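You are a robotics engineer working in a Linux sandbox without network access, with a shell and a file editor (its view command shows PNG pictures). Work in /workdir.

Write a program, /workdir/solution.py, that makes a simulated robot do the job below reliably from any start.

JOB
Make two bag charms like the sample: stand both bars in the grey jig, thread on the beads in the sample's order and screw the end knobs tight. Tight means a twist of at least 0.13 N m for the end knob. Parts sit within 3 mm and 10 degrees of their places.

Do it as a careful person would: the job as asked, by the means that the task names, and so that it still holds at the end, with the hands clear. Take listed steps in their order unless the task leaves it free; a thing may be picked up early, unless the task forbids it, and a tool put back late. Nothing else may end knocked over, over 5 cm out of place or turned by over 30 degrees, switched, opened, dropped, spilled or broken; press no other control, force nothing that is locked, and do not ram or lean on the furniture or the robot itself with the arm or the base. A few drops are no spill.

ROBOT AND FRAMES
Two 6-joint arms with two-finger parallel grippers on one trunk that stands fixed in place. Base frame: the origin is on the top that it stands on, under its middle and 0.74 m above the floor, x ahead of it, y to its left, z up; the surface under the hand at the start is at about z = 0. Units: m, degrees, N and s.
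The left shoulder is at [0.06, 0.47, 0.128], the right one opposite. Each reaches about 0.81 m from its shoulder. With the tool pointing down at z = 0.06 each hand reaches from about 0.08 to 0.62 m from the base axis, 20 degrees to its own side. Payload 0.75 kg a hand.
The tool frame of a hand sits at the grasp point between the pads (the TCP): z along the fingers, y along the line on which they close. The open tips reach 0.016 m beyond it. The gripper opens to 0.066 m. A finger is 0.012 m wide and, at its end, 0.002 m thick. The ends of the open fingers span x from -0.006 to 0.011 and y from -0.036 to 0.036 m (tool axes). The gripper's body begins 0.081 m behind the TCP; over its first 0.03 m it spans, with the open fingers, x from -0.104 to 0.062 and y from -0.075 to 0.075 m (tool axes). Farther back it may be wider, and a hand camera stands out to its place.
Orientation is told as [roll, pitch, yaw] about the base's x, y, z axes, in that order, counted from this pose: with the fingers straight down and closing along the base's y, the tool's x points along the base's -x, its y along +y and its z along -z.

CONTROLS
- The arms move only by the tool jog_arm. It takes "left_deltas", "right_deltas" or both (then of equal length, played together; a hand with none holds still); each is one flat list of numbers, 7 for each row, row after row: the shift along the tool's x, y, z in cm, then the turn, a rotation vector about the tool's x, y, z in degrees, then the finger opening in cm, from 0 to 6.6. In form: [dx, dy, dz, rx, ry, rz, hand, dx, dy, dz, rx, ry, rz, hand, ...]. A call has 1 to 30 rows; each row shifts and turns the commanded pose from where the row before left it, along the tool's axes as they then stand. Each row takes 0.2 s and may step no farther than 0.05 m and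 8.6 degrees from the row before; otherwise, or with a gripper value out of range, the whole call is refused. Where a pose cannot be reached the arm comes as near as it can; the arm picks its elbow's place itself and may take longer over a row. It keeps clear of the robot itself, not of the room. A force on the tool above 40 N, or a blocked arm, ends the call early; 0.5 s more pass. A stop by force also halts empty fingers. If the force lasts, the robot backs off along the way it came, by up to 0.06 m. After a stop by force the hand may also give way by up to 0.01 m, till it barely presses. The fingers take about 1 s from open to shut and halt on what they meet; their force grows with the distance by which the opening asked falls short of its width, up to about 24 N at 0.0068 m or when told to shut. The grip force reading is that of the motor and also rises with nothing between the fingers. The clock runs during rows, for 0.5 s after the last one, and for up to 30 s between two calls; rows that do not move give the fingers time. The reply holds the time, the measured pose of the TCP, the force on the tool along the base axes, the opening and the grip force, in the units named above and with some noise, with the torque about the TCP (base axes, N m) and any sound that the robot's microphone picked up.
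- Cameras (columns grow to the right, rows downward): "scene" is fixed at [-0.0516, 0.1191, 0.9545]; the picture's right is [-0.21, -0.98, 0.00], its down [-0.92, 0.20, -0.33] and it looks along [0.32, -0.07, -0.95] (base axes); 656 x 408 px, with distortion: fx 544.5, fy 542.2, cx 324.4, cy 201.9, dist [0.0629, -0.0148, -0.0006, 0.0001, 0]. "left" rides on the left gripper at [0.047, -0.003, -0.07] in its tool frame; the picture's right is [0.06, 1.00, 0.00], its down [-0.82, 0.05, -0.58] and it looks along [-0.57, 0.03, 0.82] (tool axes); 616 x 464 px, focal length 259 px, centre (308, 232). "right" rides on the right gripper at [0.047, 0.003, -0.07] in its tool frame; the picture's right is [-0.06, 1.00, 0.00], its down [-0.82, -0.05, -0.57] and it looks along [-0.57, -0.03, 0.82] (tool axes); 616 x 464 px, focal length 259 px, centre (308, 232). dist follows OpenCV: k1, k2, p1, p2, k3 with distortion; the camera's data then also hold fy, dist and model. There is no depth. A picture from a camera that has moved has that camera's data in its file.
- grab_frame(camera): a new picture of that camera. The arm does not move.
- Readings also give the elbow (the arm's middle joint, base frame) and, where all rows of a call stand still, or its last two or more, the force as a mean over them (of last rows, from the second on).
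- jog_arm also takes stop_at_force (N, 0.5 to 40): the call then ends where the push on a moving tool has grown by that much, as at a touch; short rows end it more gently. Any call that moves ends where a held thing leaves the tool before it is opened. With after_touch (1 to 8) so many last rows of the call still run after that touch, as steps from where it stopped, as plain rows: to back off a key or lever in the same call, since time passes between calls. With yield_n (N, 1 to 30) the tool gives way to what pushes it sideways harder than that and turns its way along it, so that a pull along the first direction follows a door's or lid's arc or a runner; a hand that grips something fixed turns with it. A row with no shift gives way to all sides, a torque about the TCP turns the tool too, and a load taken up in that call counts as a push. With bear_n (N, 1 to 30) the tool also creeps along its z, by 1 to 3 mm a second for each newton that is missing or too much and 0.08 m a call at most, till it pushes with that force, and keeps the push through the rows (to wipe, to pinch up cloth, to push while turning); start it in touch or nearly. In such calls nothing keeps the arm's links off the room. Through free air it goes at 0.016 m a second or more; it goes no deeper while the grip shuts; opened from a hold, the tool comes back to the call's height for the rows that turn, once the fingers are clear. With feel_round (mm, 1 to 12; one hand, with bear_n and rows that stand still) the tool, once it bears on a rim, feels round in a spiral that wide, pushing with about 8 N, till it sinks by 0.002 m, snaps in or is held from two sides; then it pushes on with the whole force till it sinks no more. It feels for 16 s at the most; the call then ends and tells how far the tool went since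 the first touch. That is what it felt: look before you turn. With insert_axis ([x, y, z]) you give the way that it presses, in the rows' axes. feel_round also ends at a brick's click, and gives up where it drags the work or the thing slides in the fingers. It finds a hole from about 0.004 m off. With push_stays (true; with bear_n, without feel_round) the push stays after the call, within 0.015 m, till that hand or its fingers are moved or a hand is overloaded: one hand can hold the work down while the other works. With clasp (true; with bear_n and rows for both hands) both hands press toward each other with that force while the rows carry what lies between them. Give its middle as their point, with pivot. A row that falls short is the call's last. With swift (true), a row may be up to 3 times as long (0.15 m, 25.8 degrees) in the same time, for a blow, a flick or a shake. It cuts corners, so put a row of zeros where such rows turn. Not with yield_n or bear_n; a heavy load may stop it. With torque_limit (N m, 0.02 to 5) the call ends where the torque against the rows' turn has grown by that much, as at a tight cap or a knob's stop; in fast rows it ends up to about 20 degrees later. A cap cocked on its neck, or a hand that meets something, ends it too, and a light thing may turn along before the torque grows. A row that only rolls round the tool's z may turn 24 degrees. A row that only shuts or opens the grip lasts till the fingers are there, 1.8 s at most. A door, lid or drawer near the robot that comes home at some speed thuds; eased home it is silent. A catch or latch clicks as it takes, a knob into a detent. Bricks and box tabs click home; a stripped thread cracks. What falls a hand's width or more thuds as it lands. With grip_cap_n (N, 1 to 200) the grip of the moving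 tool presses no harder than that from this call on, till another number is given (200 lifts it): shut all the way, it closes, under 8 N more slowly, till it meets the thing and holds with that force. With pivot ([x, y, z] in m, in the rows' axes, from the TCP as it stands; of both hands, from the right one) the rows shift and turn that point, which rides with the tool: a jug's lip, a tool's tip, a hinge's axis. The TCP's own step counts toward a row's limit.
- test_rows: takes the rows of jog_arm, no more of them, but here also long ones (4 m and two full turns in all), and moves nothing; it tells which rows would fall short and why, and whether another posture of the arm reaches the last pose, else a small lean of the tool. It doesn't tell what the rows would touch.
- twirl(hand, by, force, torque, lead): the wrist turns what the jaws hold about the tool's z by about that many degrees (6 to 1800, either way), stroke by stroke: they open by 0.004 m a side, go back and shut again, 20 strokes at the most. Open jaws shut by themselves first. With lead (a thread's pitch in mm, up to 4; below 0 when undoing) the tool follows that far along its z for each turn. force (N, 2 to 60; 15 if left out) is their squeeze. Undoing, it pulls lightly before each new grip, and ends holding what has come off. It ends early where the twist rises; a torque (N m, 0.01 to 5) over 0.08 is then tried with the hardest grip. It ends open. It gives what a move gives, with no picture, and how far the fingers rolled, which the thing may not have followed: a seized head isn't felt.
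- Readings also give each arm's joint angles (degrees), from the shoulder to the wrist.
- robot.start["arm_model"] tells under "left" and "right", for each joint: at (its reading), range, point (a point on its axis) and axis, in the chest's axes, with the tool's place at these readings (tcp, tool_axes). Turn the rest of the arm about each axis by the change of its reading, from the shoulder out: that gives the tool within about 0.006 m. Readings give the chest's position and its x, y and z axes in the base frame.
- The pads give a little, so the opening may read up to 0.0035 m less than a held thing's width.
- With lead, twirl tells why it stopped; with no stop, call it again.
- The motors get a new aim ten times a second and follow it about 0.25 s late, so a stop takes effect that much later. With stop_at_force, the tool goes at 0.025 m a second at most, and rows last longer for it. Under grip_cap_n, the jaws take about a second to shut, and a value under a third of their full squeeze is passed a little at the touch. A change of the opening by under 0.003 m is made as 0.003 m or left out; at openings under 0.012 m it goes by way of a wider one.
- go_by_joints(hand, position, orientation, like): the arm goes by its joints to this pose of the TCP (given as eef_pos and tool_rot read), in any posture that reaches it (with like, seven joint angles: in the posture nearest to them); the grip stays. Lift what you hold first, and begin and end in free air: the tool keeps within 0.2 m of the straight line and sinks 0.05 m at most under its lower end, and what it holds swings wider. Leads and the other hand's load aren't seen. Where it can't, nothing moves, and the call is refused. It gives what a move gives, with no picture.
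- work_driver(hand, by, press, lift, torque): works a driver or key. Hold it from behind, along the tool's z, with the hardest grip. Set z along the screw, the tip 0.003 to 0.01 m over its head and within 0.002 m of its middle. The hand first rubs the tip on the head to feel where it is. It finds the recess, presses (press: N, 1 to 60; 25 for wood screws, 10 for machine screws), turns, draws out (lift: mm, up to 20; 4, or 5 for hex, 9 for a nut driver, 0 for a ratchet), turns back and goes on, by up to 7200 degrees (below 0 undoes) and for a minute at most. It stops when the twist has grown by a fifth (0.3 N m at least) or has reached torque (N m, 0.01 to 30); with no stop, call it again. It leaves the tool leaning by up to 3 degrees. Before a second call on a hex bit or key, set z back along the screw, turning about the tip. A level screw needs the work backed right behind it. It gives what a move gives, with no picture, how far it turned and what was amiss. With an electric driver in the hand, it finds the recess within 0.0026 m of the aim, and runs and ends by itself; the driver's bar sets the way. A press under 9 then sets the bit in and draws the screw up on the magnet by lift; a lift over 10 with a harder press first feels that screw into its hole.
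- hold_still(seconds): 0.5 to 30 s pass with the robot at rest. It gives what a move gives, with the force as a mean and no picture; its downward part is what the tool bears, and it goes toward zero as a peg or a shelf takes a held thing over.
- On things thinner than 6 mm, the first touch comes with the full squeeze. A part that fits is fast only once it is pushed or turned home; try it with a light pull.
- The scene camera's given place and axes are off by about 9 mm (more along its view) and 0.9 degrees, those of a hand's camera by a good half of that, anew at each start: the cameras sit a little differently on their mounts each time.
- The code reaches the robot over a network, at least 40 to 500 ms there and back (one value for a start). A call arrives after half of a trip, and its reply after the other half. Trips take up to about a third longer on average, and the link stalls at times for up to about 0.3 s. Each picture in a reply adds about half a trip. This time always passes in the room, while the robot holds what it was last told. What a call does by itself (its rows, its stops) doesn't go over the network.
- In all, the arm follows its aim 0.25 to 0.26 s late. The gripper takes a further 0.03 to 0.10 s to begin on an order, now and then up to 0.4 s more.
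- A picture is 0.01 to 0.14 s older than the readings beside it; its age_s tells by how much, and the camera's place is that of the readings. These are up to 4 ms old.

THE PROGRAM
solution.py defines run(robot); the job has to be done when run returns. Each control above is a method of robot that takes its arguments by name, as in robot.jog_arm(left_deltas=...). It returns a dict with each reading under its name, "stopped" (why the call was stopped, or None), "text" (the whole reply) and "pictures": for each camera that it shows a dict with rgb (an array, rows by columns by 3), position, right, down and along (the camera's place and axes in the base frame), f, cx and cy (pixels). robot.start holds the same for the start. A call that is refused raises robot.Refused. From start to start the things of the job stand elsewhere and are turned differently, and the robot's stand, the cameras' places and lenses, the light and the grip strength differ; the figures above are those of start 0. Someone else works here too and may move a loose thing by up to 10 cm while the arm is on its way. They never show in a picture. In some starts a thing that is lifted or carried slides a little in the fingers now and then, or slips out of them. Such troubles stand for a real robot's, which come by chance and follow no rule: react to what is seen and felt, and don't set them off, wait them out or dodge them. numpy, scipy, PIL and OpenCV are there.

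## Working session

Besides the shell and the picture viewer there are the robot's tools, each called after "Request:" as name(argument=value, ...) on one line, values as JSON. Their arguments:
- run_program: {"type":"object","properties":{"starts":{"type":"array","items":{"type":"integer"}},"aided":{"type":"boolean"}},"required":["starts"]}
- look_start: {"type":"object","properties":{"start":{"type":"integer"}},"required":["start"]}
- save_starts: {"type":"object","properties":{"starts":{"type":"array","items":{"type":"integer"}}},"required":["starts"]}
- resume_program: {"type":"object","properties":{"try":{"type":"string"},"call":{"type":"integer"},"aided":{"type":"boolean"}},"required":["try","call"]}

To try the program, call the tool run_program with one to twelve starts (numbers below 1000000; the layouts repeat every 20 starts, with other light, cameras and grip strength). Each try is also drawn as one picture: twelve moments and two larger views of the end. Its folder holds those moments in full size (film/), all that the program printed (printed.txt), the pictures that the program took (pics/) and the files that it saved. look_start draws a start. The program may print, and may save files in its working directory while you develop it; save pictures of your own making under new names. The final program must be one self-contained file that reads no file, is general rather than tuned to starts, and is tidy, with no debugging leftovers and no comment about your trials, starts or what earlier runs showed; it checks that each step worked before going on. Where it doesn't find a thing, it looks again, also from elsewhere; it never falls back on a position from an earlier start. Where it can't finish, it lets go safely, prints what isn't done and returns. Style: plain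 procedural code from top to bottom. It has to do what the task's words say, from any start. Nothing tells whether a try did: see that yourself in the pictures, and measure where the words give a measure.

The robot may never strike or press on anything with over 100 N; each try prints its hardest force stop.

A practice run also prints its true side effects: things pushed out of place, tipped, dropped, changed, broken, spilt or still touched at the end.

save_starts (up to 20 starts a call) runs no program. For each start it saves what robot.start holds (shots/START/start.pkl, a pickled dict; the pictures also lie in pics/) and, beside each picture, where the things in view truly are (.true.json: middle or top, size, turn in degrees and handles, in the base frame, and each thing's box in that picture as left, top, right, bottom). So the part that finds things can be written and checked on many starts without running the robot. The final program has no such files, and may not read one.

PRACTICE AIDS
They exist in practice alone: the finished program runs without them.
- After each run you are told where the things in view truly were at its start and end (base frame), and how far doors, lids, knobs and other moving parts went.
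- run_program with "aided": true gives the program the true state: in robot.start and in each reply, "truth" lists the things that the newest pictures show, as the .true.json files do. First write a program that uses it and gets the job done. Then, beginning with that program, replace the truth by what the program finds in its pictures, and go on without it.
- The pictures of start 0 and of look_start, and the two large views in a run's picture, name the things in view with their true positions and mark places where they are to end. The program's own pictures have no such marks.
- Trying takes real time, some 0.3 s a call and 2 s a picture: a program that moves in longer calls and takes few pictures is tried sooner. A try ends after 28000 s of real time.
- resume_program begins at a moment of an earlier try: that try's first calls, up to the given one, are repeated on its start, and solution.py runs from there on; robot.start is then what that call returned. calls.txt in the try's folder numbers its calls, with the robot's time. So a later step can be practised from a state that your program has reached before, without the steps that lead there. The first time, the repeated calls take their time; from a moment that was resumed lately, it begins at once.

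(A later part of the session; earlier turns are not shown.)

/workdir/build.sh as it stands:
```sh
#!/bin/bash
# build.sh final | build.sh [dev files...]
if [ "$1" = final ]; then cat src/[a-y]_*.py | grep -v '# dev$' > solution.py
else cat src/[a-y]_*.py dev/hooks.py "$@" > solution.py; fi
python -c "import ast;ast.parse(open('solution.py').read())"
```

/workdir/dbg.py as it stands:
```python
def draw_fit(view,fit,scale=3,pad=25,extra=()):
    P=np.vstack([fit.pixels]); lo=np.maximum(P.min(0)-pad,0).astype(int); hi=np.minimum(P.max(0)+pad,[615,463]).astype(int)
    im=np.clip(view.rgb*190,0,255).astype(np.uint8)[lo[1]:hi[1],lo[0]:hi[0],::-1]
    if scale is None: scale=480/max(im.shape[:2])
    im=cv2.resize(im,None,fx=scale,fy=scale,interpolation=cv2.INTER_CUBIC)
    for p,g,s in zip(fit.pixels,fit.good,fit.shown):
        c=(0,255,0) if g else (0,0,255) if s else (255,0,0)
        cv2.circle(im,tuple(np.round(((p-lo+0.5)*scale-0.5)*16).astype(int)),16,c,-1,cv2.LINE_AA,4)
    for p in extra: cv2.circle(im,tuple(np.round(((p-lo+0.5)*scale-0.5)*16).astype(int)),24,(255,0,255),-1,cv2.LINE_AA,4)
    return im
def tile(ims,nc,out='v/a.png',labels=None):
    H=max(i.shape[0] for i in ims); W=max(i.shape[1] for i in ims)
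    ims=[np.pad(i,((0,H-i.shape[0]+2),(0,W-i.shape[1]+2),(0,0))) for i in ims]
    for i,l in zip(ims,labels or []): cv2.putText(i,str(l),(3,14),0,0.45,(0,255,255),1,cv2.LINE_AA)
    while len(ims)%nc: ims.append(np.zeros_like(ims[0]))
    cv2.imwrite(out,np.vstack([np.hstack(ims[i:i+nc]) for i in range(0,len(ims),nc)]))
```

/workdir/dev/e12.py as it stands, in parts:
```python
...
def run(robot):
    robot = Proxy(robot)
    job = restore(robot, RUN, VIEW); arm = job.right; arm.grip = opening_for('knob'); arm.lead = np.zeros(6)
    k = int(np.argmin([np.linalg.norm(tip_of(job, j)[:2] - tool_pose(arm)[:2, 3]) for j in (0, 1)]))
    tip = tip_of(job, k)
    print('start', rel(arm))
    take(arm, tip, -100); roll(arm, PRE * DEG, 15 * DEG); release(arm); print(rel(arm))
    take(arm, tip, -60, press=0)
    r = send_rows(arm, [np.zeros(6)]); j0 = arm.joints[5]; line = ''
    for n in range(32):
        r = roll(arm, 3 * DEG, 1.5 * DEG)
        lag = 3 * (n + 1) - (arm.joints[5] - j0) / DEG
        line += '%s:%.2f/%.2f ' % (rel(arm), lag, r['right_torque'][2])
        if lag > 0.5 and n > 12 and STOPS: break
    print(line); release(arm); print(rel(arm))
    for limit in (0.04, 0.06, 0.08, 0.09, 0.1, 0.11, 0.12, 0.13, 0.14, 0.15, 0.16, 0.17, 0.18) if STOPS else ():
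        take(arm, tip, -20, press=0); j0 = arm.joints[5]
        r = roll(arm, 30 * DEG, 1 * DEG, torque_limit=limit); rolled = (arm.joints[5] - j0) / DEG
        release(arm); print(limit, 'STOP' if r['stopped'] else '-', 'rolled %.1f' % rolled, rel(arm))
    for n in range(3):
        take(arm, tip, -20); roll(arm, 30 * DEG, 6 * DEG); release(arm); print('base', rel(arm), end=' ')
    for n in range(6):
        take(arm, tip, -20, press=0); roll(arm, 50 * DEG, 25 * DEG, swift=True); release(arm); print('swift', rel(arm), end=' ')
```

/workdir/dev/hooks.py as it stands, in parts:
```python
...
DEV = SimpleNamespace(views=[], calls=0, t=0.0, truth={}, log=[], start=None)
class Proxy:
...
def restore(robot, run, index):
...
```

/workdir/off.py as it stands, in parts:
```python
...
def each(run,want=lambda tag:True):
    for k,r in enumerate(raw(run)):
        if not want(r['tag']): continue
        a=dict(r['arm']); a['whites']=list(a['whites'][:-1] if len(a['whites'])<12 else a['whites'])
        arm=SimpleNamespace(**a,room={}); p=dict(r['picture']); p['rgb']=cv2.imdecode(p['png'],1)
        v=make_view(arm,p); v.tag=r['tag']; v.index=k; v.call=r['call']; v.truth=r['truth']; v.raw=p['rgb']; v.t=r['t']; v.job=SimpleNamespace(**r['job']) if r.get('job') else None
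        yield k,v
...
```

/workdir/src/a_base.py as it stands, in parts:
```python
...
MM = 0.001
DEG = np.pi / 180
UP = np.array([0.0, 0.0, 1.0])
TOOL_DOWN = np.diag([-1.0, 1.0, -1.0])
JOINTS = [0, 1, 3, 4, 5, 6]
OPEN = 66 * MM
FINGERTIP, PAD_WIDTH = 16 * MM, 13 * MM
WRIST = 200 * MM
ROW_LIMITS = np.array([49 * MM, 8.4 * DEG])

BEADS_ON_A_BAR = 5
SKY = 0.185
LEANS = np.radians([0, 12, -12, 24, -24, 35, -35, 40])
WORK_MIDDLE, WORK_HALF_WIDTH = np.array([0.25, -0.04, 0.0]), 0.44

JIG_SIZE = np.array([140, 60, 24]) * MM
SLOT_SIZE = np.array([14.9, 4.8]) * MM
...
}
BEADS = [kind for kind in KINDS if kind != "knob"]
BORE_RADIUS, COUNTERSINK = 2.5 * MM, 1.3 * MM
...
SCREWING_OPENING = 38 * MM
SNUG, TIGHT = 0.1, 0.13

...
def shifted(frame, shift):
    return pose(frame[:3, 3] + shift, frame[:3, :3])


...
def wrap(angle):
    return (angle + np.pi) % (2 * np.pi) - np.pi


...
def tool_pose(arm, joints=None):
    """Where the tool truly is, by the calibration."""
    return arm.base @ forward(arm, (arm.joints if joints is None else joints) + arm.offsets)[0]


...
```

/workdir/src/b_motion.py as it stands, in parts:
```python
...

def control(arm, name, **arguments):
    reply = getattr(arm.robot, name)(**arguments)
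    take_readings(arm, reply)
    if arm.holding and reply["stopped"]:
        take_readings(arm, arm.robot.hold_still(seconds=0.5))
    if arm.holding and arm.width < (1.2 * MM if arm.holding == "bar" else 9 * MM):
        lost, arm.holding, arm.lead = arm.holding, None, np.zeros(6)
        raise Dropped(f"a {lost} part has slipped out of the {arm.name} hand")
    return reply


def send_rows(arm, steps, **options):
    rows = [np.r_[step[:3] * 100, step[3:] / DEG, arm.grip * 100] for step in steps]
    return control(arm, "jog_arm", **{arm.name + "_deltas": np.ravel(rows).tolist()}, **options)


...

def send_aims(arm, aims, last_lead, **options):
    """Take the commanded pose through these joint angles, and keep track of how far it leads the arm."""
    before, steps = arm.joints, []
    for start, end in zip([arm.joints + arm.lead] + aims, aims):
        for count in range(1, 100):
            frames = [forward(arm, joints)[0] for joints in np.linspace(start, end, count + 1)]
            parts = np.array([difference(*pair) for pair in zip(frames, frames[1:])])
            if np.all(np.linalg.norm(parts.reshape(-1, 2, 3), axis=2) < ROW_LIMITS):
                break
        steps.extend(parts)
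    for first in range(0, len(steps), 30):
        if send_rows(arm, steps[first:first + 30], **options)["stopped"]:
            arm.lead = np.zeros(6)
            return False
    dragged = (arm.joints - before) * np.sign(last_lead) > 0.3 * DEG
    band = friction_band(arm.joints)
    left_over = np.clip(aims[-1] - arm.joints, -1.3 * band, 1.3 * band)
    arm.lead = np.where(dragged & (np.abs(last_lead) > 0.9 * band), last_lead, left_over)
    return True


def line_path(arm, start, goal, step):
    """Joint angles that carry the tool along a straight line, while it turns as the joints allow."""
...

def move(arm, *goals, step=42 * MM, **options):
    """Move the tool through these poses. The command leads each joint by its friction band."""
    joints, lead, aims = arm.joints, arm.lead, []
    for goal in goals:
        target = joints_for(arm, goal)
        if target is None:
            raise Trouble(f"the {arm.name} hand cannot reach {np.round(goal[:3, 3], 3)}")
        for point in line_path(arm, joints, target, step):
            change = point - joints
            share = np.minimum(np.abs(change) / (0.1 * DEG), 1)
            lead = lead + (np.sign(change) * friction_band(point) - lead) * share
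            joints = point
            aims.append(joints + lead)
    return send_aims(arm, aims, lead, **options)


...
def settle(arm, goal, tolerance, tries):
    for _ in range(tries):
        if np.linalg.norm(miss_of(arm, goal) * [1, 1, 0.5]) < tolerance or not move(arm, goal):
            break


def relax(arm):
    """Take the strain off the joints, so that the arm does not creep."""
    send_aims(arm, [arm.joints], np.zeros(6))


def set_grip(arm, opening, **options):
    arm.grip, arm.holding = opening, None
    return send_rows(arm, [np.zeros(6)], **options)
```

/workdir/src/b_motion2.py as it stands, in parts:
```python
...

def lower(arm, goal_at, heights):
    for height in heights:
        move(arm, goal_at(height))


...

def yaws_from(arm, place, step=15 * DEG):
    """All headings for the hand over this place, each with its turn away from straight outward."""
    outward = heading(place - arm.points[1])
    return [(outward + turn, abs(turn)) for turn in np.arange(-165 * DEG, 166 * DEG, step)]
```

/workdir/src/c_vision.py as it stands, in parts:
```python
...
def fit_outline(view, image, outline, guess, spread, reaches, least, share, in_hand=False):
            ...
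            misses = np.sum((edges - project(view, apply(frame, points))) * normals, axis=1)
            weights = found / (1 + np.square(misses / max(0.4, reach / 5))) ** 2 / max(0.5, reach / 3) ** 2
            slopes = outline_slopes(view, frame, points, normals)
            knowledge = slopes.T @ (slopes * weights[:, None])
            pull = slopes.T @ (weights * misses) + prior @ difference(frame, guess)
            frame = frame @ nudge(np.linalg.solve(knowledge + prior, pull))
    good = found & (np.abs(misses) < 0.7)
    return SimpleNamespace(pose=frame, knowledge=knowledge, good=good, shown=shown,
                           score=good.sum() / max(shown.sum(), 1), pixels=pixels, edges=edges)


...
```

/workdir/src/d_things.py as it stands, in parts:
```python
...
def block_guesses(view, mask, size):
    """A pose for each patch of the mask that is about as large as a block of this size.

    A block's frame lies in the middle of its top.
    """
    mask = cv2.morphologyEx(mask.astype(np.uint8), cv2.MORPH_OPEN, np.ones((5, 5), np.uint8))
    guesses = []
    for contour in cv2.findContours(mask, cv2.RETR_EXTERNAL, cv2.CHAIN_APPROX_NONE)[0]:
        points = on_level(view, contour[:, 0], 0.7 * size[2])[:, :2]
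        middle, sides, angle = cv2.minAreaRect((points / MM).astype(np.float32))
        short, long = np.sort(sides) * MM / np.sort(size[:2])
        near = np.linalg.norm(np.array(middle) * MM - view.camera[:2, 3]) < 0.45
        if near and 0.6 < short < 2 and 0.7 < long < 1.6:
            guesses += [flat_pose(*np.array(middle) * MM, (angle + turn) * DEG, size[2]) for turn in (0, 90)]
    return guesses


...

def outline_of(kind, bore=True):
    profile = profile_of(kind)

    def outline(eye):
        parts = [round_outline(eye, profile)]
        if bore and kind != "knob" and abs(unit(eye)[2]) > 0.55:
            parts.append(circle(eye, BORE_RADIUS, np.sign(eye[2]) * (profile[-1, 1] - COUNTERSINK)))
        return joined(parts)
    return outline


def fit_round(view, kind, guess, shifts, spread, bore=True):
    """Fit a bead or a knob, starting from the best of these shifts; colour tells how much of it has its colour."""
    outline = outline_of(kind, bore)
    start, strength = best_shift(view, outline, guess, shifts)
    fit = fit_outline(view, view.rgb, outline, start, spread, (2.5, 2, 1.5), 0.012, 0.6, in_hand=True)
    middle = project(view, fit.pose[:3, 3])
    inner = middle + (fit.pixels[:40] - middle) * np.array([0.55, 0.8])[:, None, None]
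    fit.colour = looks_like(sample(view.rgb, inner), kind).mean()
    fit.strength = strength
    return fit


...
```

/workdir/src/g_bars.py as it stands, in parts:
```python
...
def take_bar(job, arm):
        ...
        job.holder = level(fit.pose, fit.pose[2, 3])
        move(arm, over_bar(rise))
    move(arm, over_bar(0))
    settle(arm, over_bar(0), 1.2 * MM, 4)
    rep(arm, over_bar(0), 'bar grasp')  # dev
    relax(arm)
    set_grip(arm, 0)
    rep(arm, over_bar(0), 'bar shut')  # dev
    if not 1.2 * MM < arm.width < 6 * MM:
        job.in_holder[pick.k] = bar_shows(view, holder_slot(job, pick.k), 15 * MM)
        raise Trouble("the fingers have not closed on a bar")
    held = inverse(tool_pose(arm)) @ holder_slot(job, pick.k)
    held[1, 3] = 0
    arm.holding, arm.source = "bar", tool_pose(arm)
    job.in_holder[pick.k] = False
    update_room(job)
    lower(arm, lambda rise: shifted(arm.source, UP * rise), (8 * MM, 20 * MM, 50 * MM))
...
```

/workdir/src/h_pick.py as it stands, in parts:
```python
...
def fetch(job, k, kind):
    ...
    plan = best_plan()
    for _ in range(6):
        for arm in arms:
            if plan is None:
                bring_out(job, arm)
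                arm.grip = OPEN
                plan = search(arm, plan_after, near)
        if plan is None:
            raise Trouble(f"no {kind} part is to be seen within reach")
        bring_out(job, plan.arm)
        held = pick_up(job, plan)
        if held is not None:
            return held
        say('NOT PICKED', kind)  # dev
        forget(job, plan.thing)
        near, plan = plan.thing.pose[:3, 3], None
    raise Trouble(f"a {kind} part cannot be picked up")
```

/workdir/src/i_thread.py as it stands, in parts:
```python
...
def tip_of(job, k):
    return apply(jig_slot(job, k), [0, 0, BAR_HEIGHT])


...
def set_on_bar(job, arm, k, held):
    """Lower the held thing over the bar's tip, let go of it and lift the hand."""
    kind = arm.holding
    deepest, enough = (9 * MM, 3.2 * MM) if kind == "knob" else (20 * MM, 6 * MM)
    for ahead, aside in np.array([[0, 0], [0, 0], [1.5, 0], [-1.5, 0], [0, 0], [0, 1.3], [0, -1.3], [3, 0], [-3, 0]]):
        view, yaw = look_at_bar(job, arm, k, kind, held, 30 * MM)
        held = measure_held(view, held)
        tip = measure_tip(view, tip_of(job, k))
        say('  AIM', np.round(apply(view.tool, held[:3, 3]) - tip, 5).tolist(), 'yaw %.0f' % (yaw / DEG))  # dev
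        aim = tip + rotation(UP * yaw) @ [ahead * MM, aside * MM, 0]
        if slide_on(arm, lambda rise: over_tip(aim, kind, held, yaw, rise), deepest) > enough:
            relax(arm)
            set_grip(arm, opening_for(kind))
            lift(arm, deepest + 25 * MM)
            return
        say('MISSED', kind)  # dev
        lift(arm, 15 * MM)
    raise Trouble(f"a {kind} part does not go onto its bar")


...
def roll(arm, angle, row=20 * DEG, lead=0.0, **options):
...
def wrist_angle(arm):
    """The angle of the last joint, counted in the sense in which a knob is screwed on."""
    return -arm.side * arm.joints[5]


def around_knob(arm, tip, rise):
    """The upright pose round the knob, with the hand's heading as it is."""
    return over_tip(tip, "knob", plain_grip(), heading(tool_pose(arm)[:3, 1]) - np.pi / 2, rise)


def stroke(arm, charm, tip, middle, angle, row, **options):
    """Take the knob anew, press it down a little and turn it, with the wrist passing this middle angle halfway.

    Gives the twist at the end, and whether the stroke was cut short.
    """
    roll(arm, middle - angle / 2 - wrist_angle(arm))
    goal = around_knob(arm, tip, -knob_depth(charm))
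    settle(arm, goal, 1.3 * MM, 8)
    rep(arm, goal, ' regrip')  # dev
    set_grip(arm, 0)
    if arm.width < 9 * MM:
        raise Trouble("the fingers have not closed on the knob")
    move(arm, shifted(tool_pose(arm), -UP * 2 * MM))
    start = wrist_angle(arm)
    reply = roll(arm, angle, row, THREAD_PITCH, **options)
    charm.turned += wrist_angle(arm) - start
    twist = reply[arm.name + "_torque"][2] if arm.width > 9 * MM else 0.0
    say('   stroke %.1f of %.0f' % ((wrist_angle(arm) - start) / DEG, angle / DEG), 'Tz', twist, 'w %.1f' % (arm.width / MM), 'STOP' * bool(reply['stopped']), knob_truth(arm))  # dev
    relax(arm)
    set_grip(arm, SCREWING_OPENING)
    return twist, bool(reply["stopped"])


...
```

```bash
cd /workdir && cp -r src src_bak7 && python - <<'EOF'
import glob,re
def sub(f, a, b):
    s = open(f).read(); assert s.count(a) == 1, (f, a, s.count(a)); open(f, 'w').write(s.replace(a, b))
sub('src/a_base.py', 'ROW_LIMITS = np.array([49 * MM, 8.4 * DEG])\n', '''ROW_LIMITS = np.array([49 * MM, 8.4 * DEG])
LEAST_ON_A_BAR, LEAST_ON_A_BEAD = 0.4 * MM, 9 * MM
''')
sub('src/a_base.py', '''JOINTS = [0, 1, 3, 4, 5, 6]
OPEN = 66 * MM
''', '''
# The hand. Its opening reads no less than LEAST_ON_... while it holds such a thing.
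JOINTS = [0, 1, 3, 4, 5, 6]
OPEN = 66 * MM
''')
sub('src/a_base.py', '''BEADS_ON_A_BAR = 5
SKY = 0.185
''', '''# The table. Nothing on it is as high as SKY.
BEADS_ON_A_BAR = 5
SKY = 0.185
''')
sub('src/a_base.py', 'JIG_SIZE = np.array([140', '# The blocks, each with places in its own frame, which lies in the middle of its top.\nJIG_SIZE = np.array([140')
sub('src/a_base.py', 'SNUG, TIGHT = 0.1, 0.13', 'SNUG, TIGHT = 0.1, 0.13')
sub('src/b_motion.py', '(1.2 * MM if arm.holding == "bar" else 9 * MM)', '(LEAST_ON_A_BAR if arm.holding == "bar" else LEAST_ON_A_BEAD)')
sub('src/b_motion.py', 'f"a {lost} part has slipped out of the {arm.name} hand"', 'f"a {name_of(lost)} has slipped out of the {arm.name} hand"')
sub('src/b_motion.py', 'def control(arm, name, **arguments):\n', '''def name_of(kind):
    return f"{kind} bead" if kind in BEADS else kind


def control(arm, name, **arguments):
    """Use one of the robot's controls, and make sure that the hand still has what it held."""
''')
sub('src/b_motion.py', 'def move(arm, *goals, step=42 * MM, **options):', 'def move(arm, *goals):')
sub('src/b_motion.py', 'line_path(arm, joints, target, step):', 'line_path(arm, joints, target, 42 * MM):')
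sub('src/b_motion.py', 'return send_aims(arm, aims, lead, **options)', 'return send_aims(arm, aims, lead)')
sub('src/b_motion.py', 'def send_aims(arm, aims, last_lead, **options):', 'def send_aims(arm, aims, last_lead):')
sub('src/b_motion.py', 'steps[first:first + 30], **options)', 'steps[first:first + 30])')
sub('src/b_motion.py', 'def set_grip(arm, opening, **options):', 'def set_grip(arm, opening):')
sub('src/b_motion.py', '    return send_rows(arm, [np.zeros(6)], **options)', '    send_rows(arm, [np.zeros(6)])')
sub('src/b_motion2.py', 'def lower(arm, goal_at, heights):\n', 'def lower(arm, goal_at, heights):\n    """Move through the poses at these heights, coming to rest and aiming anew at each."""\n')
sub('src/b_motion2.py', 'def yaws_from(arm, place, step=15 * DEG):', 'def yaws_from(arm, place):')
sub('src/b_motion2.py', 'np.arange(-165 * DEG, 166 * DEG, step)', 'np.arange(-165, 166, 15) * DEG')
sub('src/c_vision.py', 'pixels=pixels, edges=edges)', 'pixels=pixels)')
sub('src/d_things.py', '''    """A pose for each patch of the mask that is about as large as a block of this size.

    A block's frame lies in the middle of its top.
    """
''', '''    """A pose for each patch of the mask that is about as large as a block of this size."""
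''')
sub('src/d_things.py', 'def outline_of(kind, bore=True):', 'def outline_of(kind):')
sub('src/d_things.py', 'if bore and kind != "knob"', 'if kind != "knob"')
sub('src/d_things.py', 'shifts, spread, bore=True):', 'shifts, spread):')
sub('src/d_things.py', 'outline_of(kind, bore)', 'outline_of(kind)')
sub('src/g_bars.py', 'if not 1.2 * MM < arm.width < 6 * MM:', 'if not LEAST_ON_A_BAR < arm.width < 6 * MM:')
sub('src/i_thread.py', 'if arm.width < 9 * MM:', 'if arm.width < LEAST_ON_A_BEAD:')
sub('src/i_thread.py', 'if arm.width > 9 * MM else', 'if arm.width > LEAST_ON_A_BEAD else')
sub('src/i_thread.py', 'f"a {kind} part does not go onto its bar"', 'f"a {name_of(kind)} does not go onto its bar"')
sub('src/h_pick.py', 'f"no {kind} part is to be seen within reach"', 'f"no {name_of(kind)} is to be seen within reach"')
sub('src/h_pick.py', 'f"a {kind} part cannot be picked up"', 'f"a {name_of(kind)} cannot be picked up"')
for f in glob.glob('src/*.py'):
    s=open(f).read(); open(f,'w').write(re.sub(r'\blower\(arm', 'step_through(arm', s))
EOF
./build.sh final && python lint.py 1; wc -l solution.py; grep -n "# dev\|say(\|DEV\|open(\|print(" solution.py; sed -n 1,75p solution.py
```

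```text
unused {'run'}
long []
1769 solution.py
1708:            print(f"While putting a part back: {trouble}.")
1722:            print(f"Trying again, as {trouble}.")
1756:        print(f"Charm {number} is " + ("not done: " + ", ".join(undone) if undone else "done") + ".")
1768:            print(f"Stopped, as {trouble}.")
"""Make two bag charms like the sample.

The right hand stands the bars in the jig and screws on the knobs; the left hand threads the beads.
Both arms are first calibrated by looking at the jig, and every thing is measured with the hand's
own camera just before it is taken or put in place. Poses are 4 x 4 matrices, in metres and radians.
"""
from types import SimpleNamespace

import cv2
import numpy as np
from scipy import ndimage
from scipy.optimize import least_squares
from scipy.spatial.transform import Rotation

MM = 0.001
DEG = np.pi / 180
UP = np.array([0.0, 0.0, 1.0])
TOOL_DOWN = np.diag([-1.0, 1.0, -1.0])

# The hand. Its opening reads no less than LEAST_ON_... while it holds such a thing.
JOINTS = [0, 1, 3, 4, 5, 6]
OPEN = 66 * MM
FINGERTIP, PAD_WIDTH = 16 * MM, 13 * MM
WRIST = 200 * MM
ROW_LIMITS = np.array([49 * MM, 8.4 * DEG])
LEAST_ON_A_BAR, LEAST_ON_A_BEAD = 0.4 * MM, 9 * MM

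# The table. Nothing on it is as high as SKY.
BEADS_ON_A_BAR = 5
SKY = 0.185
LEANS = np.radians([0, 12, -12, 24, -24, 35, -35, 40])
WORK_MIDDLE, WORK_HALF_WIDTH = np.array([0.25, -0.04, 0.0]), 0.44

# The blocks, each with places in its own frame, which lies in the middle of its top.
JIG_SIZE = np.array([140, 60, 24]) * MM
SLOT_SIZE = np.array([14.9, 4.8]) * MM
SLOT_PLACES = (-35 * MM, 35 * MM)
HOLDER_SIZE = np.array([100, 45, 22]) * MM
HOLDER_PLACES = (-25 * MM, 25 * MM)
SAMPLE_SIZE = np.array([60, 90, 26]) * MM
PLATE_SIZE = np.array([6, 70, 150]) * MM
PLATE_PLACE = 24 * MM
SAMPLE_STACK = np.array([-6, 0, 24]) * MM
TRAY_FLOOR = 4 * MM

# A bar's frame lies in the middle of its collar's underside, with x along the tab's width.
COLLAR_HEIGHT, SHAFT_RADIUS, BAR_HEIGHT = 9 * MM, 2 * MM, 82 * MM
BAR_GRIP, BAR_OPENING = 41 * MM, 24 * MM

# Each kind of round thing: its radius, its height, the radius of its flat ends and its hue.
KINDS = {
    "teal": (7.3 * MM, 14 * MM, 5.6 * MM, 175),
    "white": (8.05 * MM, 10 * MM, 6.5 * MM, None),
    "pink": (9.7 * MM, 16 * MM, 5.7 * MM, 338),
    "yellow": (8.05 * MM, 10 * MM, 6.5 * MM, 48),
    "blue": (8.35 * MM, 13 * MM, 5.3 * MM, 228),
    "red": (9.7 * MM, 16 * MM, 5.7 * MM, 1),
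    "purple": (7.3 * MM, 14 * MM, 5.6 * MM, 272),
    "knob": (7.55 * MM, 16 * MM, 7.55 * MM, 37),
}
BEADS = [kind for kind in KINDS if kind != "knob"]
BORE_RADIUS, COUNTERSINK = 2.5 * MM, 1.3 * MM
KNOB_PROFILE = np.array([[6.6, -8], [7.6, -7], [7.6, 2], [6.9, 4.4], [4.3, 6.7], [0, 8]]) * MM
THREAD_START, THREAD_PITCH, THREAD_TURNS = 5.7 * MM, 0.7 * MM, 6
SCREWING_OPENING = 38 * MM
SNUG, TIGHT = 0.1, 0.13


class Trouble(Exception):
    """A step has not worked."""


class Dropped(Trouble):
    """A held thing has left the fingers."""
```

```bash
cd /workdir && ls -t dev | head -12; for f in $(ls -t dev/e1*.py | head -5); do echo "== $f"; cat $f | cut -c1-220 | head -40; done; grep -h "stroke\|TIGHT" runs/056_start51/log.txt | cut -c1-100 | tail -36
```

```text
e20.py
e17.py
e16.py
e15.py
e14.py
e13.py
e12.py
e11.py
e10.py
e9.py
hooks.py
e8.py
== dev/e17.py
def drawing_plan(job, arm):
    n = sum(c.standing for c in job.charms)
    want_lean, want_sin = ((30, 0), (15, 1))[n] if job.holder[0, 3] * 1e4 % 2 < 1 else ((30, 0.87), (0, 1))[n]
    grips = []
    for turn in np.arange(0, 360, 30) * DEG:
        for lean in np.array([0, 15, 30]) * DEG:
            for higher in (0, 1):
                grip = pose(UP * (BAR_GRIP + higher * 14 * MM), tool_axes(turn, lean))
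                onward = standing_plan(job, arm, inverse(grip))
                if onward is not None:
                    grips.append((grip, onward.cost + 2 * higher + 4 * abs(abs(np.sin(turn)) - want_sin) + 24 * abs(lean - want_lean * DEG)))
    plans = []
    for k in np.flatnonzero(job.in_holder):
        options = [SimpleNamespace(cost=cost + 0.2 * turn_from_outward(arm, holder_slot(job, k) @ grip), k=k, grip=grip,
                                   poses=[holder_slot(job, k) @ shifted(grip, UP * rise) for rise in (0, 0.06)])
                   for grip, cost in grips]
        plans.append(choose(arm, options, BAR_OPENING, ("waiting", k), "holder"))
    return cheapest(plans)
def make_charms(job):
    bring_out(job, job.right)
    survey(job)
    for _ in job.charms:
        persist(job, move_bar)
    for l in DEV.log:
        if 'BAR PLAN' in l or 'bar in' in l: print(l[:110])
def report(job): pass
== dev/e16.py
exec(open('/workdir/dev/e11.py').read().split('def run(')[0])
def run(robot):
    robot = Proxy(robot)
    job = restore(robot, RUN, VIEW); arm = job.right; arm.grip = opening_for('knob'); arm.lead = np.zeros(6)
    k = int(np.argmin([np.linalg.norm(tip_of(job, j)[:2] - tool_pose(arm)[:2, 3]) for j in (0, 1)]))
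    tip = tip_of(job, k)
    def state():
        T = arm.robot.r.grab_frame(camera='right').get('truth') or []
        near = {t['name'][:2]: t for t in T if np.linalg.norm((t['centre'] - tool_pose(arm)[:3, 3])[:2]) < 0.02}
        return '%s/t%s' % (round(wrap((near['en']['yaw'] - near['ch']['yaw']) * DEG) / DEG), near['ch']['tilt']) if 'en' in near and 'ch' in near else None
    print('start', state())
    def back():
        for n in range(6):
            take(arm, tip, 40 - 50 * (n % 2)); roll(arm, -50 * DEG, 25 * DEG, swift=True); release(arm)
            if rel(arm) > -25: break
    take(arm, tip, -70, 0, 0); roll(arm, 140 * DEG, 10 * DEG); release(arm)
    for name, angle, row, kw in (('25 swift', 25, 25, {'swift': True}), ('23', 23, 23, {}), ('2x15', 30, 15, {}), ('2x18', 36, 18, {}), ('25 swift', 25, 25, {'swift': True})):
        out = [state()]
        take(arm, tip, -40, 0, 0); roll(arm, (rel(arm) + 36) * DEG, 4 * DEG); release(arm); out.append(state())
        for n in range(5):
            take(arm, tip, (n * 72 + 90) % 180 - 90 - angle / 2, 0, 2)
            r = roll(arm, angle * DEG, row * DEG, **kw)
            release(arm); out.append('%s:%.2f%s' % (state(), r['right_torque'][2], 'S' if r['stopped'] else ''))
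        print(name, out)
        back()
== dev/e15.py
def run(robot):
    print({k: v for k, v in robot.start.items() if k.startswith('right_') and 'joint' not in k}, robot.start['stopped'])
    r = robot.grab_frame(camera='right'); cv2.imwrite('r.png', r['pictures']['right']['rgb'][:, :, ::-1])
    print([(t['name'], t['centre'], t['tilt'], t['yaw']) for t in r['truth'] if t['name'] in ('charm bar', 'end knob')])
== dev/e14.py
exec(open('/workdir/dev/e11.py').read().split('def run(')[0])
def run(robot):
    robot = Proxy(robot)
    job = restore(robot, RUN, VIEW); arm = job.right; arm.grip = opening_for('knob'); arm.lead = np.zeros(6)
    k = int(np.argmin([np.linalg.norm(tip_of(job, j)[:2] - tool_pose(arm)[:2, 3]) for j in (0, 1)]))
    tip = tip_of(job, k)
    print('start', rel(arm))
    def go(rows, limit, back=0, **kw):
        take(arm, tip, -sum(rows) / 2, press=0)
        if back: roll(arm, -back * DEG)
        j0 = arm.joints[5]
        r = send_rows(arm, [np.r_[np.zeros(5), a * DEG] for a in rows], torque_limit=limit, **kw); rolled = (arm.joints[5] - j0) / DEG
        if r['stopped']: arm.lead = np.zeros(6)
        release(arm); return '%s:%s%.0f(%s)' % (limit, 'T' if 'torque' in (r['stopped'] or '') else 'L' if r['stopped'] else '-', rolled, rel(arm))
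    for rows, back, kw in (([0, 0, 0, 23, 23], 0, {}), ([.3, .3, .3, 23, 23], 0, {}), ([.3, .3, .3, 25, 25], 0, {'swift': True}), ([1, 1, 1, 15, 15, 15], 0, {}), ([1, 1, 1, 15, 15, 15], 6, {}), ([23, 23], 6, {})):
        print(rows, back, kw, ' '.join(go(rows, limit, back, **kw) for limit in (0.1, 0.13, 0.14, 0.15, 0.16, 0.18, 0.2)))
== dev/e13.py
exec(open('/workdir/dev/e11.py').read().split('def run(')[0])
def run(robot):
    robot = Proxy(robot)
    job = restore(robot, RUN, VIEW); arm = job.right; arm.grip = opening_for('knob'); arm.lead = np.zeros(6)
    k = int(np.argmin([np.linalg.norm(tip_of(job, j)[:2] - tool_pose(arm)[:2, 3]) for j in (0, 1)]))
    tip = tip_of(job, k)
    print('start', rel(arm))
    def go(angle, row, limit, press=0, **kw):
        take(arm, tip, -angle / 2, press=press); j0 = arm.joints[5]; t0 = DEV.t
        r = roll(arm, angle * DEG, row * DEG, **({'torque_limit': limit} if limit else {}), **kw); rolled = (arm.joints[5] - j0) / DEG; t = DEV.t - t0
        release(arm); print(angle, row, limit, kw or '', (r['stopped'] or '-')[28:45], 'rolled %.0f in %.1f' % (rolled, t), rel(arm), odd(r))
    for limit in (0.04, 0.07, 0.1, 0.14): go(25, 25, limit, swift=True) if limit < 0.08 else go(50, 25, limit, swift=True)
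    go(220, 15, 0.1)
    for limit in (0.14, 0.14, 0.14, 0.16, 0.18, 0.2, 0.22, None, None): go(50, 25, limit, swift=True)
    for limit in (0.1, 0.12, 0.13, 0.13): go(24, 4, limit)
    for limit in (0.13, 0.13, 0.14, 0.15): go(30, 10, limit)
    for limit in (None, None, None): go(25, 25, limit, swift=True)
    for limit in (None, None, None): go(75, 25, limit, swift=True)
[442 448s v105]    stroke 219.3 of 220 Tz 0.0 w 14.1  
[448 459s v105]    stroke 219.8 of 220 Tz -0.02 w 14.1  
[456 470s v105]    stroke 219.5 of 220 Tz 0.01 w 14.1  
[465 484s v105]    stroke 219.4 of 220 Tz 0.06 w 13.9  
[472 495s v105]    stroke 219.7 of 220 Tz -0.04 w 13.8  
[478 506s v105]    stroke 219.6 of 220 Tz 0.0 w 13.8  
[485 517s v105]    stroke 219.9 of 220 Tz 0.06 w 13.9  
[495 530s v105]    stroke 219.6 of 220 Tz 0.02 w 13.9  
[501 541s v105]    stroke 219.4 of 220 Tz 0.03 w 14.1  
[507 551s v105]    stroke 218.6 of 220 Tz 0.15 w 13.9  
[515 560s v105]    stroke 22.2 of 23 Tz 0.04 w 14.1  
[523 567s v105]    stroke 21.8 of 23 Tz 0.12 w 14.1  
[530 575s v105]    stroke 22.2 of 23 Tz 0.12 w 14.1  
[537 581s v105]    stroke 21.7 of 23 Tz 0.13 w 14.1  
[546 590s v105]    stroke 21.9 of 23 Tz 0.1 w 13.8  
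[554 598s v105]    stroke 21.7 of 23 Tz 0.12 w 14.1  
[563 606s v105]    stroke 22.2 of 23 Tz 0.14 w 13.9  
[565 608s v105] TIGHTENED turned 2348 [4, 12, 12, 13, 10, 12, 14]
[604 658s v112]    stroke 220.0 of 220 Tz 0.0 w 13.8  
[610 668s v112]    stroke 219.6 of 220 Tz -0.03 w 13.8  
[617 679s v112]    stroke 219.6 of 220 Tz 0.02 w 13.9  
[623 690s v112]    stroke 219.6 of 220 Tz 0.0 w 13.9  
[629 700s v112]    stroke 219.7 of 220 Tz 0.03 w 14.1  
[635 711s v112]    stroke 219.7 of 220 Tz 0.02 w 14.1  
[642 722s v112]    stroke 219.8 of 220 Tz -0.01 w 13.9  
[648 732s v112]    stroke 219.5 of 220 Tz 0.03 w 13.8  
[656 744s v112]    stroke 219.5 of 220 Tz 0.03 w 13.8  
[663 756s v112]    stroke 218.8 of 220 Tz 0.15 w 14.1  
[669 762s v112]    stroke 22.0 of 23 Tz 0.11 w 13.8  
[675 768s v112]    stroke 22.4 of 23 Tz 0.05 w 13.8  
[682 776s v112]    stroke 21.6 of 23 Tz 0.13 w 13.9  
[688 782s v112]    stroke 22.6 of 23 Tz 0.06 w 12.6  
[694 788s v112]    stroke 21.4 of 23 Tz 0.17 w 14.1  
[696 790s v112] TIGHTENED turned 2306 [11, 5, 13, 6, 17]
```

```bash
cd /workdir && cat dev/e11.py dev/e12.py | cut -c1-220; ls runs | sed -n '/^04[3-8]/p;/^05[0-3]/p' | tr '\n' ' '; for r in 043 044 045 052 053; do for f in runs/${r}_*/printed.txt; do echo "== $f"; head -24 $f | cut -c1-200; done; done | head -120
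```

```text
def rel(arm):
    T = arm.robot.r.grab_frame(camera='right').get('truth') or []
    near = {t['name'][:2]: t for t in T if np.linalg.norm((t['centre'] - tool_pose(arm)[:3, 3])[:2]) < 0.02}
    return round(wrap((near['en']['yaw'] - near['ch']['yaw']) * DEG) / DEG) if 'en' in near and 'ch' in near else None
def take(arm, tip, at, deeper=0, press=2):
    roll(arm, at * DEG - arm.joints[5])
    settle(arm, around_knob(arm, tip, -10 * MM - deeper * MM), 1.0 * MM, 8)
    r = set_grip(arm, 0)
    if press: move(arm, shifted(tool_pose(arm), -UP * press * MM))
    return r
def release(arm): relax(arm); set_grip(arm, opening_for('knob'))
def run(robot):
    robot = Proxy(robot)
    job = restore(robot, RUN, VIEW); arm = job.right; arm.grip = opening_for('knob'); arm.lead = np.zeros(6)
    k = int(np.argmin([np.linalg.norm(tip_of(job, j)[:2] - tool_pose(arm)[:2, 3]) for j in (0, 1)]))
    tip = tip_of(job, k)
    print('start', rel(arm))
    def back(): 
        take(arm, tip, 40); roll(arm, -80 * DEG, 10 * DEG); release(arm)
    back(); r = take(arm, tip, -50, press=0); print('grip', r['right_grip_force'])
    r = send_rows(arm, [np.zeros(6)]); j0 = arm.joints[5]; line = ''
    for n in range(24):
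        r = roll(arm, 5 * DEG, 5 * DEG)
        line += '%s:%.1f/%.2f ' % (rel(arm), 5 * (n + 1) - (arm.joints[5] - j0) / DEG, r['right_torque'][2])
    print(line); release(arm); print(rel(arm))
    for name, row, deeper, press, kw in (('base', 6, 0, 2, {}), ('nopress', 6, 0, 0, {}), ('slow', 2, 0, 0, {}), ('fast', 23, 0, 0, {}), ('swift', 25, 0, 0, {'swift': True}), ('swift60', 60, 0, 0, {'swift': True}), ('dee
        back(); out = [rel(arm)]
        take(arm, tip, -40, deeper, press); roll(arm, 60 * DEG, 10 * DEG); release(arm); out.append(rel(arm))
        for n in range(3):
            take(arm, tip, -20, deeper, press)
            try: r = roll(arm, (46 if row < 24 else 2 * row if row < 40 else row) * DEG, row * DEG, **kw)
            except robot.Refused as e: out.append(str(e)[:60]); release(arm); break
            release(arm); out.append((rel(arm), r['right_torque'][2], *(['S'] if r['stopped'] else [])))
        print(name, out)
    back(); take(arm, tip, -40); r = control(arm, 'twirl', hand='right', by=150, force=40, torque=0.25); print('twirl', rel(arm), extra(r)[:300])
exec(open('/workdir/dev/e11.py').read().split('def run(')[0])
def run(robot):
    robot = Proxy(robot)
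    job = restore(robot, RUN, VIEW); arm = job.right; arm.grip = opening_for('knob'); arm.lead = np.zeros(6)
    k = int(np.argmin([np.linalg.norm(tip_of(job, j)[:2] - tool_pose(arm)[:2, 3]) for j in (0, 1)]))
    tip = tip_of(job, k)
    print('start', rel(arm))
    take(arm, tip, -100); roll(arm, PRE * DEG, 15 * DEG); release(arm); print(rel(arm))
    take(arm, tip, -60, press=0)
    r = send_rows(arm, [np.zeros(6)]); j0 = arm.joints[5]; line = ''
    for n in range(32):
        r = roll(arm, 3 * DEG, 1.5 * DEG)
        lag = 3 * (n + 1) - (arm.joints[5] - j0) / DEG
        line += '%s:%.2f/%.2f ' % (rel(arm), lag, r['right_torque'][2])
        if lag > 0.5 and n > 12 and STOPS: break
    print(line); release(arm); print(rel(arm))
    for limit in (0.04, 0.06, 0.08, 0.09, 0.1, 0.11, 0.12, 0.13, 0.14, 0.15, 0.16, 0.17, 0.18) if STOPS else ():
        take(arm, tip, -20, press=0); j0 = arm.joints[5]
        r = roll(arm, 30 * DEG, 1 * DEG, torque_limit=limit); rolled = (arm.joints[5] - j0) / DEG
        release(arm); print(limit, 'STOP' if r['stopped'] else '-', 'rolled %.1f' % rolled, rel(arm))
    for n in range(3):
        take(arm, tip, -20); roll(arm, 30 * DEG, 6 * DEG); release(arm); print('base', rel(arm), end=' ')
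    for n in range(6):
        take(arm, tip, -20, press=0); roll(arm, 50 * DEG, 25 * DEG, swift=True); release(arm); print('swift', rel(arm), end=' ')
043_start37 044_start37 045_start37 046_start37 047_start37 048_start37 050_start54 051_start54 052_start37 053_start37 == runs/043_start37/printed.txt
rise -2 en z104 y-163 bl z89 y71 ch z57 y-177: y-166/0.15 y-166/0.15 y-168/0.21 y-168/0.13 y-169/0.17 y-169/0.08 y-170/0.17 y-171/0.12  en z104 y-170 bl z89 y67 ch z57 y-178
rise 0 en z104 y-169 bl z90 y68 ch z57 y-177: y-172/0.20 y-168/-0.03 y-168/0.03  en z104 y-168 bl z90 y69 ch z57 y-175
rise 0 en z104 y-168 bl z89 y69 ch z57 y-175: y-173/0.21 y-169/0.01 y-170/0.01  en z104 y-170 bl z90 y68 ch z58 y-175
rise 4 en z107 y-170 bl z93 y68 ch z60 y-175: y-175/0.19 y-175/0.13 y-176/0.13 y-176/0.09 y-177/0.10 y-178/0.17 y-178/0.14 y-179/0.17  en z104 y-173 bl z89 y67 ch z57 y-173
rise 4 en z108 y-173 bl z94 y67 ch z61 y-174: y-179/0.11 y-179/0.05 y65/0.00  en z104 y-175 bl z89 y65 ch z57 y-175
rise 4 en z109 y-175 bl z94 y66 ch z62 y-175: y-180/0.11 y180/0.08 y179/0.13 y178/0.15 y178/0.12 y177/0.19 y177/0.12 y177/0.11  en z110 y-179 bl z95 y63 ch z63 y-175
rise 4 en z106 y-179 bl z92 y63 ch z59 y-175: y176/0.11 y176/0.08 y175/0.15 y174/0.14 y174/0.09 y173/0.17 y174/0.11 y173/0.15  en z104 y178 bl z89 y62 ch z57 y-175
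rise -2 en z104 y177 bl z89 y62 ch z57 y-175: y173/0.15 y172/0.18 y176/0.06 y176/0.01  ch z58 y-175
rise -2 en z104 y176 bl z89 y61 ch z57 y-175: y172/0.12 y171/0.20 y171/0.16 y170/0.20 y170/0.12 y170/0.12 y169/0.11 y169/0.14  en z104 y171 bl z89 y57 ch z57 y-177
rise 0 en z104 y171 bl z90 y57 ch z57 y-177: y168/0.18 y168/0.18 y173/0.00 y172/-0.01  en z104 y172 bl z89 y59 ch z57 y-175
rise 4 en z107 y172 bl z93 y59 ch z60 y-175: y167/0.15 y167/0.19 y167/0.10 y167/0.15 y167/0.07 y167/0.07 y170/-0.03  en z105 y170 bl z91 y58 ch z59 y-175
rise 4 en z108 y171 bl z93 y58 ch z61 y-175: y166/0.14 y165/0.20 y166/0.15 y170/0.00  en z104 y170 bl z89 y58 ch z57 y-175
rise -2 en z104 y169 bl z89 y57 ch z57 y-175: y165/0.15 y165/0.22 y165/0.17 y156/0.08 y136/0.02 y116/0.02 y96/0.08 y91/0.03  en z104 y91 bl z89 y46 ch z57 y-175
== runs/044_start37/printed.txt
rise -1 en z104 y91 bl z89 y46 ch z57 y-175: y87/0.17 y87/0.14 y87/0.15 y87/0.20 y87/0.15 y86/0.19 y87/0.13 y87/0.14  en z104 y89 bl z89 y44 ch z57 y-178
rise -1 en z104 y90 bl z89 y45 ch z57 y-176: y87/0.15 y87/0.17 y89/0.17 y92/0.00  en z104 y91 bl z89 y46 ch z57 y-175
rise -1 en z104 y91 bl z89 y46 ch z57 y-175: y87/0.14 y87/0.16 y91/0.05 y92/0.01  en z104 y91 bl z89 y46 ch z57 y-175
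rise -1 en z104 y91 bl z89 y46 ch z57 y-175: y87/0.10 y87/0.12 y87/0.16 y86/0.24 y84/0.07 y65/0.06 y45/0.08 y25/0.08  en z104 y25 bl z89 y38 ch z57 y-177
rise -1 en z104 y26 bl z89 y38 ch z57 y-177: y24/0.13 y23/0.16 y24/0.13 y23/0.15 y23/0.17 y23/0.10 y23/0.19 y24/0.13  en z104 y25 bl z89 y37 ch z57 y-178
rise -1 en z104 y26 bl z89 y38 ch z57 y-177: y24/0.10 y23/0.15 y24/0.14 y23/0.18 y23/0.19 y23/0.15 y23/0.17 y23/0.14  en z104 y25 bl z89 y37 ch z57 y-178
rise -1 en z104 y26 bl z89 y38 ch z57 y-177: y24/0.10 y23/0.17 y24/0.15 y23/0.19 y23/0.20 y23/0.14 y23/0.23 y23/0.14  en z104 y25 bl z89 y37 ch z57 y-178
rise -1 en z104 y26 bl z89 y38 ch z57 y-177: y24/0.14 y23/0.15 y25/0.09 y27/0.02 y27/-0.02  en z104 y28 bl z89 y40 ch z57 y-175
rise -1 en z104 y28 bl z89 y40 ch z57 y-175: y24/0.12 y23/0.14 y23/0.16 y23/0.15 y23/0.19 y23/0.10 y23/0.22 y24/0.13  en z104 y25 bl z89 y37 ch z57 y-177
rise -1 en z104 y27 bl z89 y39 ch z57 y-176: y24/0.12 y24/0.15 y24/0.08 y28/0.00 y27/-0.02  en z104 y28 bl z89 y40 ch z57 y-175
rise -1 en z104 y28 bl z89 y40 ch z57 y-175: y24/0.12 y23/0.14 y23/0.12 y23/0.13 y23/0.23 y23/0.11 y23/0.20 y22/0.06  en z104 y24 bl z89 y38 ch z57 y-176
rise -1 en z104 y24 bl z89 y38 ch z57 y-176: y21/0.15 y21/0.15 y21/0.14 y21/0.13 y20/0.18 y21/0.18 y20/0.20 y21/0.12  en z105 y25 bl z91 y39 ch z58 y-175
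rise -1 en z104 y25 bl z89 y39 ch z57 y-175: y21/0.14 y21/0.20 y21/0.15 y21/0.16 y20/0.24 y21/0.14 y20/0.16 y21/0.11  en z104 y23 bl z89 y36 ch z57 y-178
rise -1 en z104 y23 bl z89 y37 ch z57 y-178: y21/0.09 y21/0.19 y21/0.14 y21/0.13 y20/0.19 y21/0.13 y20/0.19 y21/0.17  en z104 y23 bl z89 y36 ch z57 y-178
== runs/045_start37/printed.txt
start -44
grip 33.1
-45:0.1/-0.01 -45:0.9/0.18 -45:0.9/0.10 -45:0.6/0.10 -44:1.0/0.19 -44:1.0/0.13 -44:1.1/0.20 -45:0.7/0.12 -44:0.6/0.11 -44:0.9/0.11 -45:1.0/0.18 -45:0.9/0.13 -45:0.7/0.16 -44:1.0/0.13 -44:1.1/0.21 -44:
-44
base [-44, -44, (-44, 0.16), (-44, 0.14), (-44, 0.22)]
nopress [-44, -44, (-44, 0.12), (-44, 0.12), (-44, 0.17)]
slow [-44, -44, (-44, 0.24), (-44, 0.2), (-44, 0.19)]
fast [-44, -44, (-44, 0.21), (-45, 0.17), (-44, 0.15)]
swift [-44, -44, (-45, 0.17), (-46, 0.16), (-47, 0.15)]
swift60 [-47, -47, 'row 1 steps farther than a row can; nothing moved']
deep [-47, -47, (-47, 0.16), (-47, 0.18), (-47, 0.16)]
deeper [-47, -47, (-48, 0.12), (-47, 0.16), (-48, 0.15)]
high [-48, -48, (-47, 0.19), (-47, 0.21), (-47, 0.18)]
twirl -48 fingers rolled: 150.0 | strokes: 2
== runs/052_start37/printed.txt
start 138/t0
25 swift ['-144/t0', '139/t0', '115/t0:0.04', '91/t0:0.05', '66/t0:-0.03', '42/t0:0.05', '17/t0:0.04']
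23 ['95/t0', '18/t0', '-5/t0:-0.02', '-26/t0:0.10', '-40/t0:0.17', '-40/t0:0.16', '-43/t0:0.15']
2x15 ['-43/t0', '-43/t0', '-43/t0:0.13', '-43/t0:0.14', '-43/t0:0.19', '-44/t0:0.17', '-44/t0:0.12']
2x18 ['-44/t0', '-45/t0', '-44/t0:0.16', '-45/t0:0.11', '-45/t0:0.20', '-44/t0:0.13', '-45/t1:0.13']
18 ['-44/t0', '-44/t0', '-45/t0:0.14', '-47/t1:0.14', '-47/t0:0.12', '-46/t0:0.08', '-47/t0:0.15']
== runs/053_start37/printed.txt
start 138/t0
25 swift ['-2/t0', '-33/t0', '-39/t0:0.13', '-42/t0:0.11', '-43/t0:0.20', '-43/t0:0.08', '-44/t1:0.13']
23 ['5/t0', '-30/t0', '-40/t0:0.09', '-42/t0:0.11', '-43/t0:0.17', '-43/t0:0.14', '-44/t0:0.19']
2x15 ['5/t0', '-31/t0', '-40/t0:0.14', '-42/t0:0.13', '-42/t0:0.16', '-42/t0:0.14', '-44/t0:0.17']
2x18 ['-3/t0', '-30/t0', '-40/t0:0.16', '-43/t0:0.10', '-44/t0:0.20', '-44/t0:0.16', '-45/t0:0.10']
25 swift ['3/t0', '-30/t0', '-39/t0:0.09', '-45/t0:0.07', '-45/t0:0.20', '-45/t0:0.09', '-46/t0:0.21']
```

```bash
cd /workdir && python off.py 056_start51 | tail -3; cat > dev/e21.py <<'EOF'
def run(robot):
    robot = Proxy(robot)
    job = restore(robot, RUN, VIEW); arm = job.working; arm.grip = SCREWING_OPENING; arm.lead = np.zeros(6)
    k = int(np.argmin([np.linalg.norm(tip_of(job, j)[:2] - tool_pose(arm)[:2, 3]) for j in (0, 1)]))
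    tip = tip_of(job, k); T = arm.name + '_torque'
    def rel():
        S = arm.robot.r.grab_frame(camera=arm.name).get('truth') or []
        near = {t['name'][:2]: t for t in S if np.linalg.norm((t['centre'] - tool_pose(arm)[:3, 3])[:2]) < 0.02}
        return round(wrap((near['en']['yaw'] - near['ch']['yaw']) * DEG) / DEG) if 'en' in near and 'ch' in near else None
    def take(at, press=2):
        roll(arm, at * DEG - wrist_angle(arm)); settle(arm, around_knob(arm, tip, -10 * MM), 1.0 * MM, 8); set_grip(arm, 0)
        g = DEV.reply[arm.name + '_grip_force']
        if press: move(arm, shifted(tool_pose(arm), -UP * press * MM))
        return g
    def release(): relax(arm); set_grip(arm, SCREWING_OPENING)
    r0 = rel(); print(arm.name, 'as left by the program', r0)
    for rep_ in range(2):
        for n in range(10):
            g = take(40 - 50 * (n % 2)); roll(arm, -50 * DEG, 25 * DEG, swift=True); release(); r = rel()
            if r is not None and wrap((r - r0) * DEG) / DEG > 55: break
        print('grip', g, 'undone to', r, 'in', n + 1)
        left = wrap((r - r0) * DEG) / DEG
        take(-90, 0)
        if left > 65: roll(arm, (left - 62) * DEG, 6 * DEG); release(); take(-60, 0)
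        rows = []
        for n in range(80):
            t = roll(arm, 1 * DEG, 1 * DEG)[T][2]
            rows.append((rel() if n % 5 == 2 else None, t))
        print(' '.join('%s:%.3f' % (rows[n + 2][0], np.mean([t for _, t in rows[n:n + 5]])) for n in range(0, 80, 5)))
        release(); print('slow slip ends at', rel())
RUN, VIEW = '056_start51', 112
EOF
./build.sh dev/e21.py
```

```text
111 583 right screw_knob/load_bar/set_on_bar/look_at_bar
112 597 left persist/screw_knob/knob_on_bar/look_at_bar
113 699 left persist/screw_knob/knob_on_bar/look_at_bar
```

Request:
resume_program(try="056_start51", call=696, aided=true)

```text
start 51: the program ran to its end; ended at 987 s after 266 calls; force stops 0; side effects: none; picture: runs/060_start51/film.png
truly, at the start (base frame, m): beading jig middle [0.233, 0.047, 0.012], turned -34.0 degrees; charm bar middle [0.215, -0.09, 0.055], turned -74.0 degrees; teal bead middle [0.331, 0.303, 0.011], turned 80.0 degrees; white bead middle [0.316, 0.218, 0.009], turned 80.0 degrees; pink bead middle [0.241, 0.319, 0.012], turned 80.0 degrees; yellow bead middle [0.226, 0.235, 0.009], turned 80.0 degrees; blue bead middle [0.233, 0.277, 0.011], turned 80.0 degrees; charm bar middle [0.228, -0.138, 0.055], turned -74.0 degrees; teal bead middle [0.294, 0.354, 0.011], turned 80.0 degrees; white bead middle [0.279, 0.269, 0.009], turned 80.0 degrees; pink bead middle [0.271, 0.227, 0.012], turned 80.0 degrees; blue bead middle [0.324, 0.261, 0.011], turned 80.0 degrees; end knob middle [0.362, 0.05, 0.008], turned 63.0 degrees; end knob middle [0.299, -0.194, 0.008], turned 66.0 degrees; rack side middle [0.312, -0.425, 0.085], turned -90.0 degrees; rack side middle [0.312, -0.355, 0.085], turned -90.0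 degrees
truly, at the end (base frame, m): beading jig middle [0.233, 0.047, 0.012], turned -34.0 degrees; charm bar middle [0.262, 0.028, 0.057], turned -36.0 degrees; teal bead middle [0.263, 0.027, 0.04], turned 79.0 degrees; pink bead middle [0.203, 0.067, 0.065], turned 67.0 degrees; blue bead middle [0.204, 0.068, 0.089], turned -14.0 degrees; charm bar middle [0.204, 0.067, 0.057], turned -34.0 degrees; teal bead middle [0.203, 0.067, 0.04], turned 98.0 degrees; white bead middle [0.204, 0.067, 0.052], turned 46.0 degrees; yellow bead middle [0.204, 0.067, 0.078], turned -17.0 degrees; end knob middle [0.204, 0.067, 0.104], turned -105.0 degrees; bar holder middle [0.222, -0.116, 0.011], turned -74.0 degrees; rack side middle [0.312, -0.425, 0.085], turned -90.0 degrees; rack side middle [0.312, -0.355, 0.085], turned -90.0 degrees; bead tray middle [0.282, 0.29, 0.006], turned -100.0 degrees; red bead middle [0.286, 0.311, 0.012], turned 80.0 degrees; side holder middle [0.31, -0.39, 0.011], turned -90.0 degrees
left as left by the program -68
grip 29.0 undone to 32 in 3
-2:0.006 -7:0.038 -12:0.052 -17:0.036 -22:0.056 -27:0.064 -31:0.074 -37:0.076 -41:0.086 -45:0.090 -49:0.098 -54:0.108 -58:0.134 -62:0.124 -65:0.104 -67:0.122
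slow slip ends at -68
grip 29.2 undone to 36 in 3
-3:0.028 -8:0.022 -12:0.050 -16:0.074 -22:0.082 -26:0.094 -32:0.056 -36:0.070 -40:0.098 -45:0.130 -50:0.106 -55:0.114 -59:0.106 -62:0.124 -66:0.122 -69:0.104
slow slip ends at -71
```

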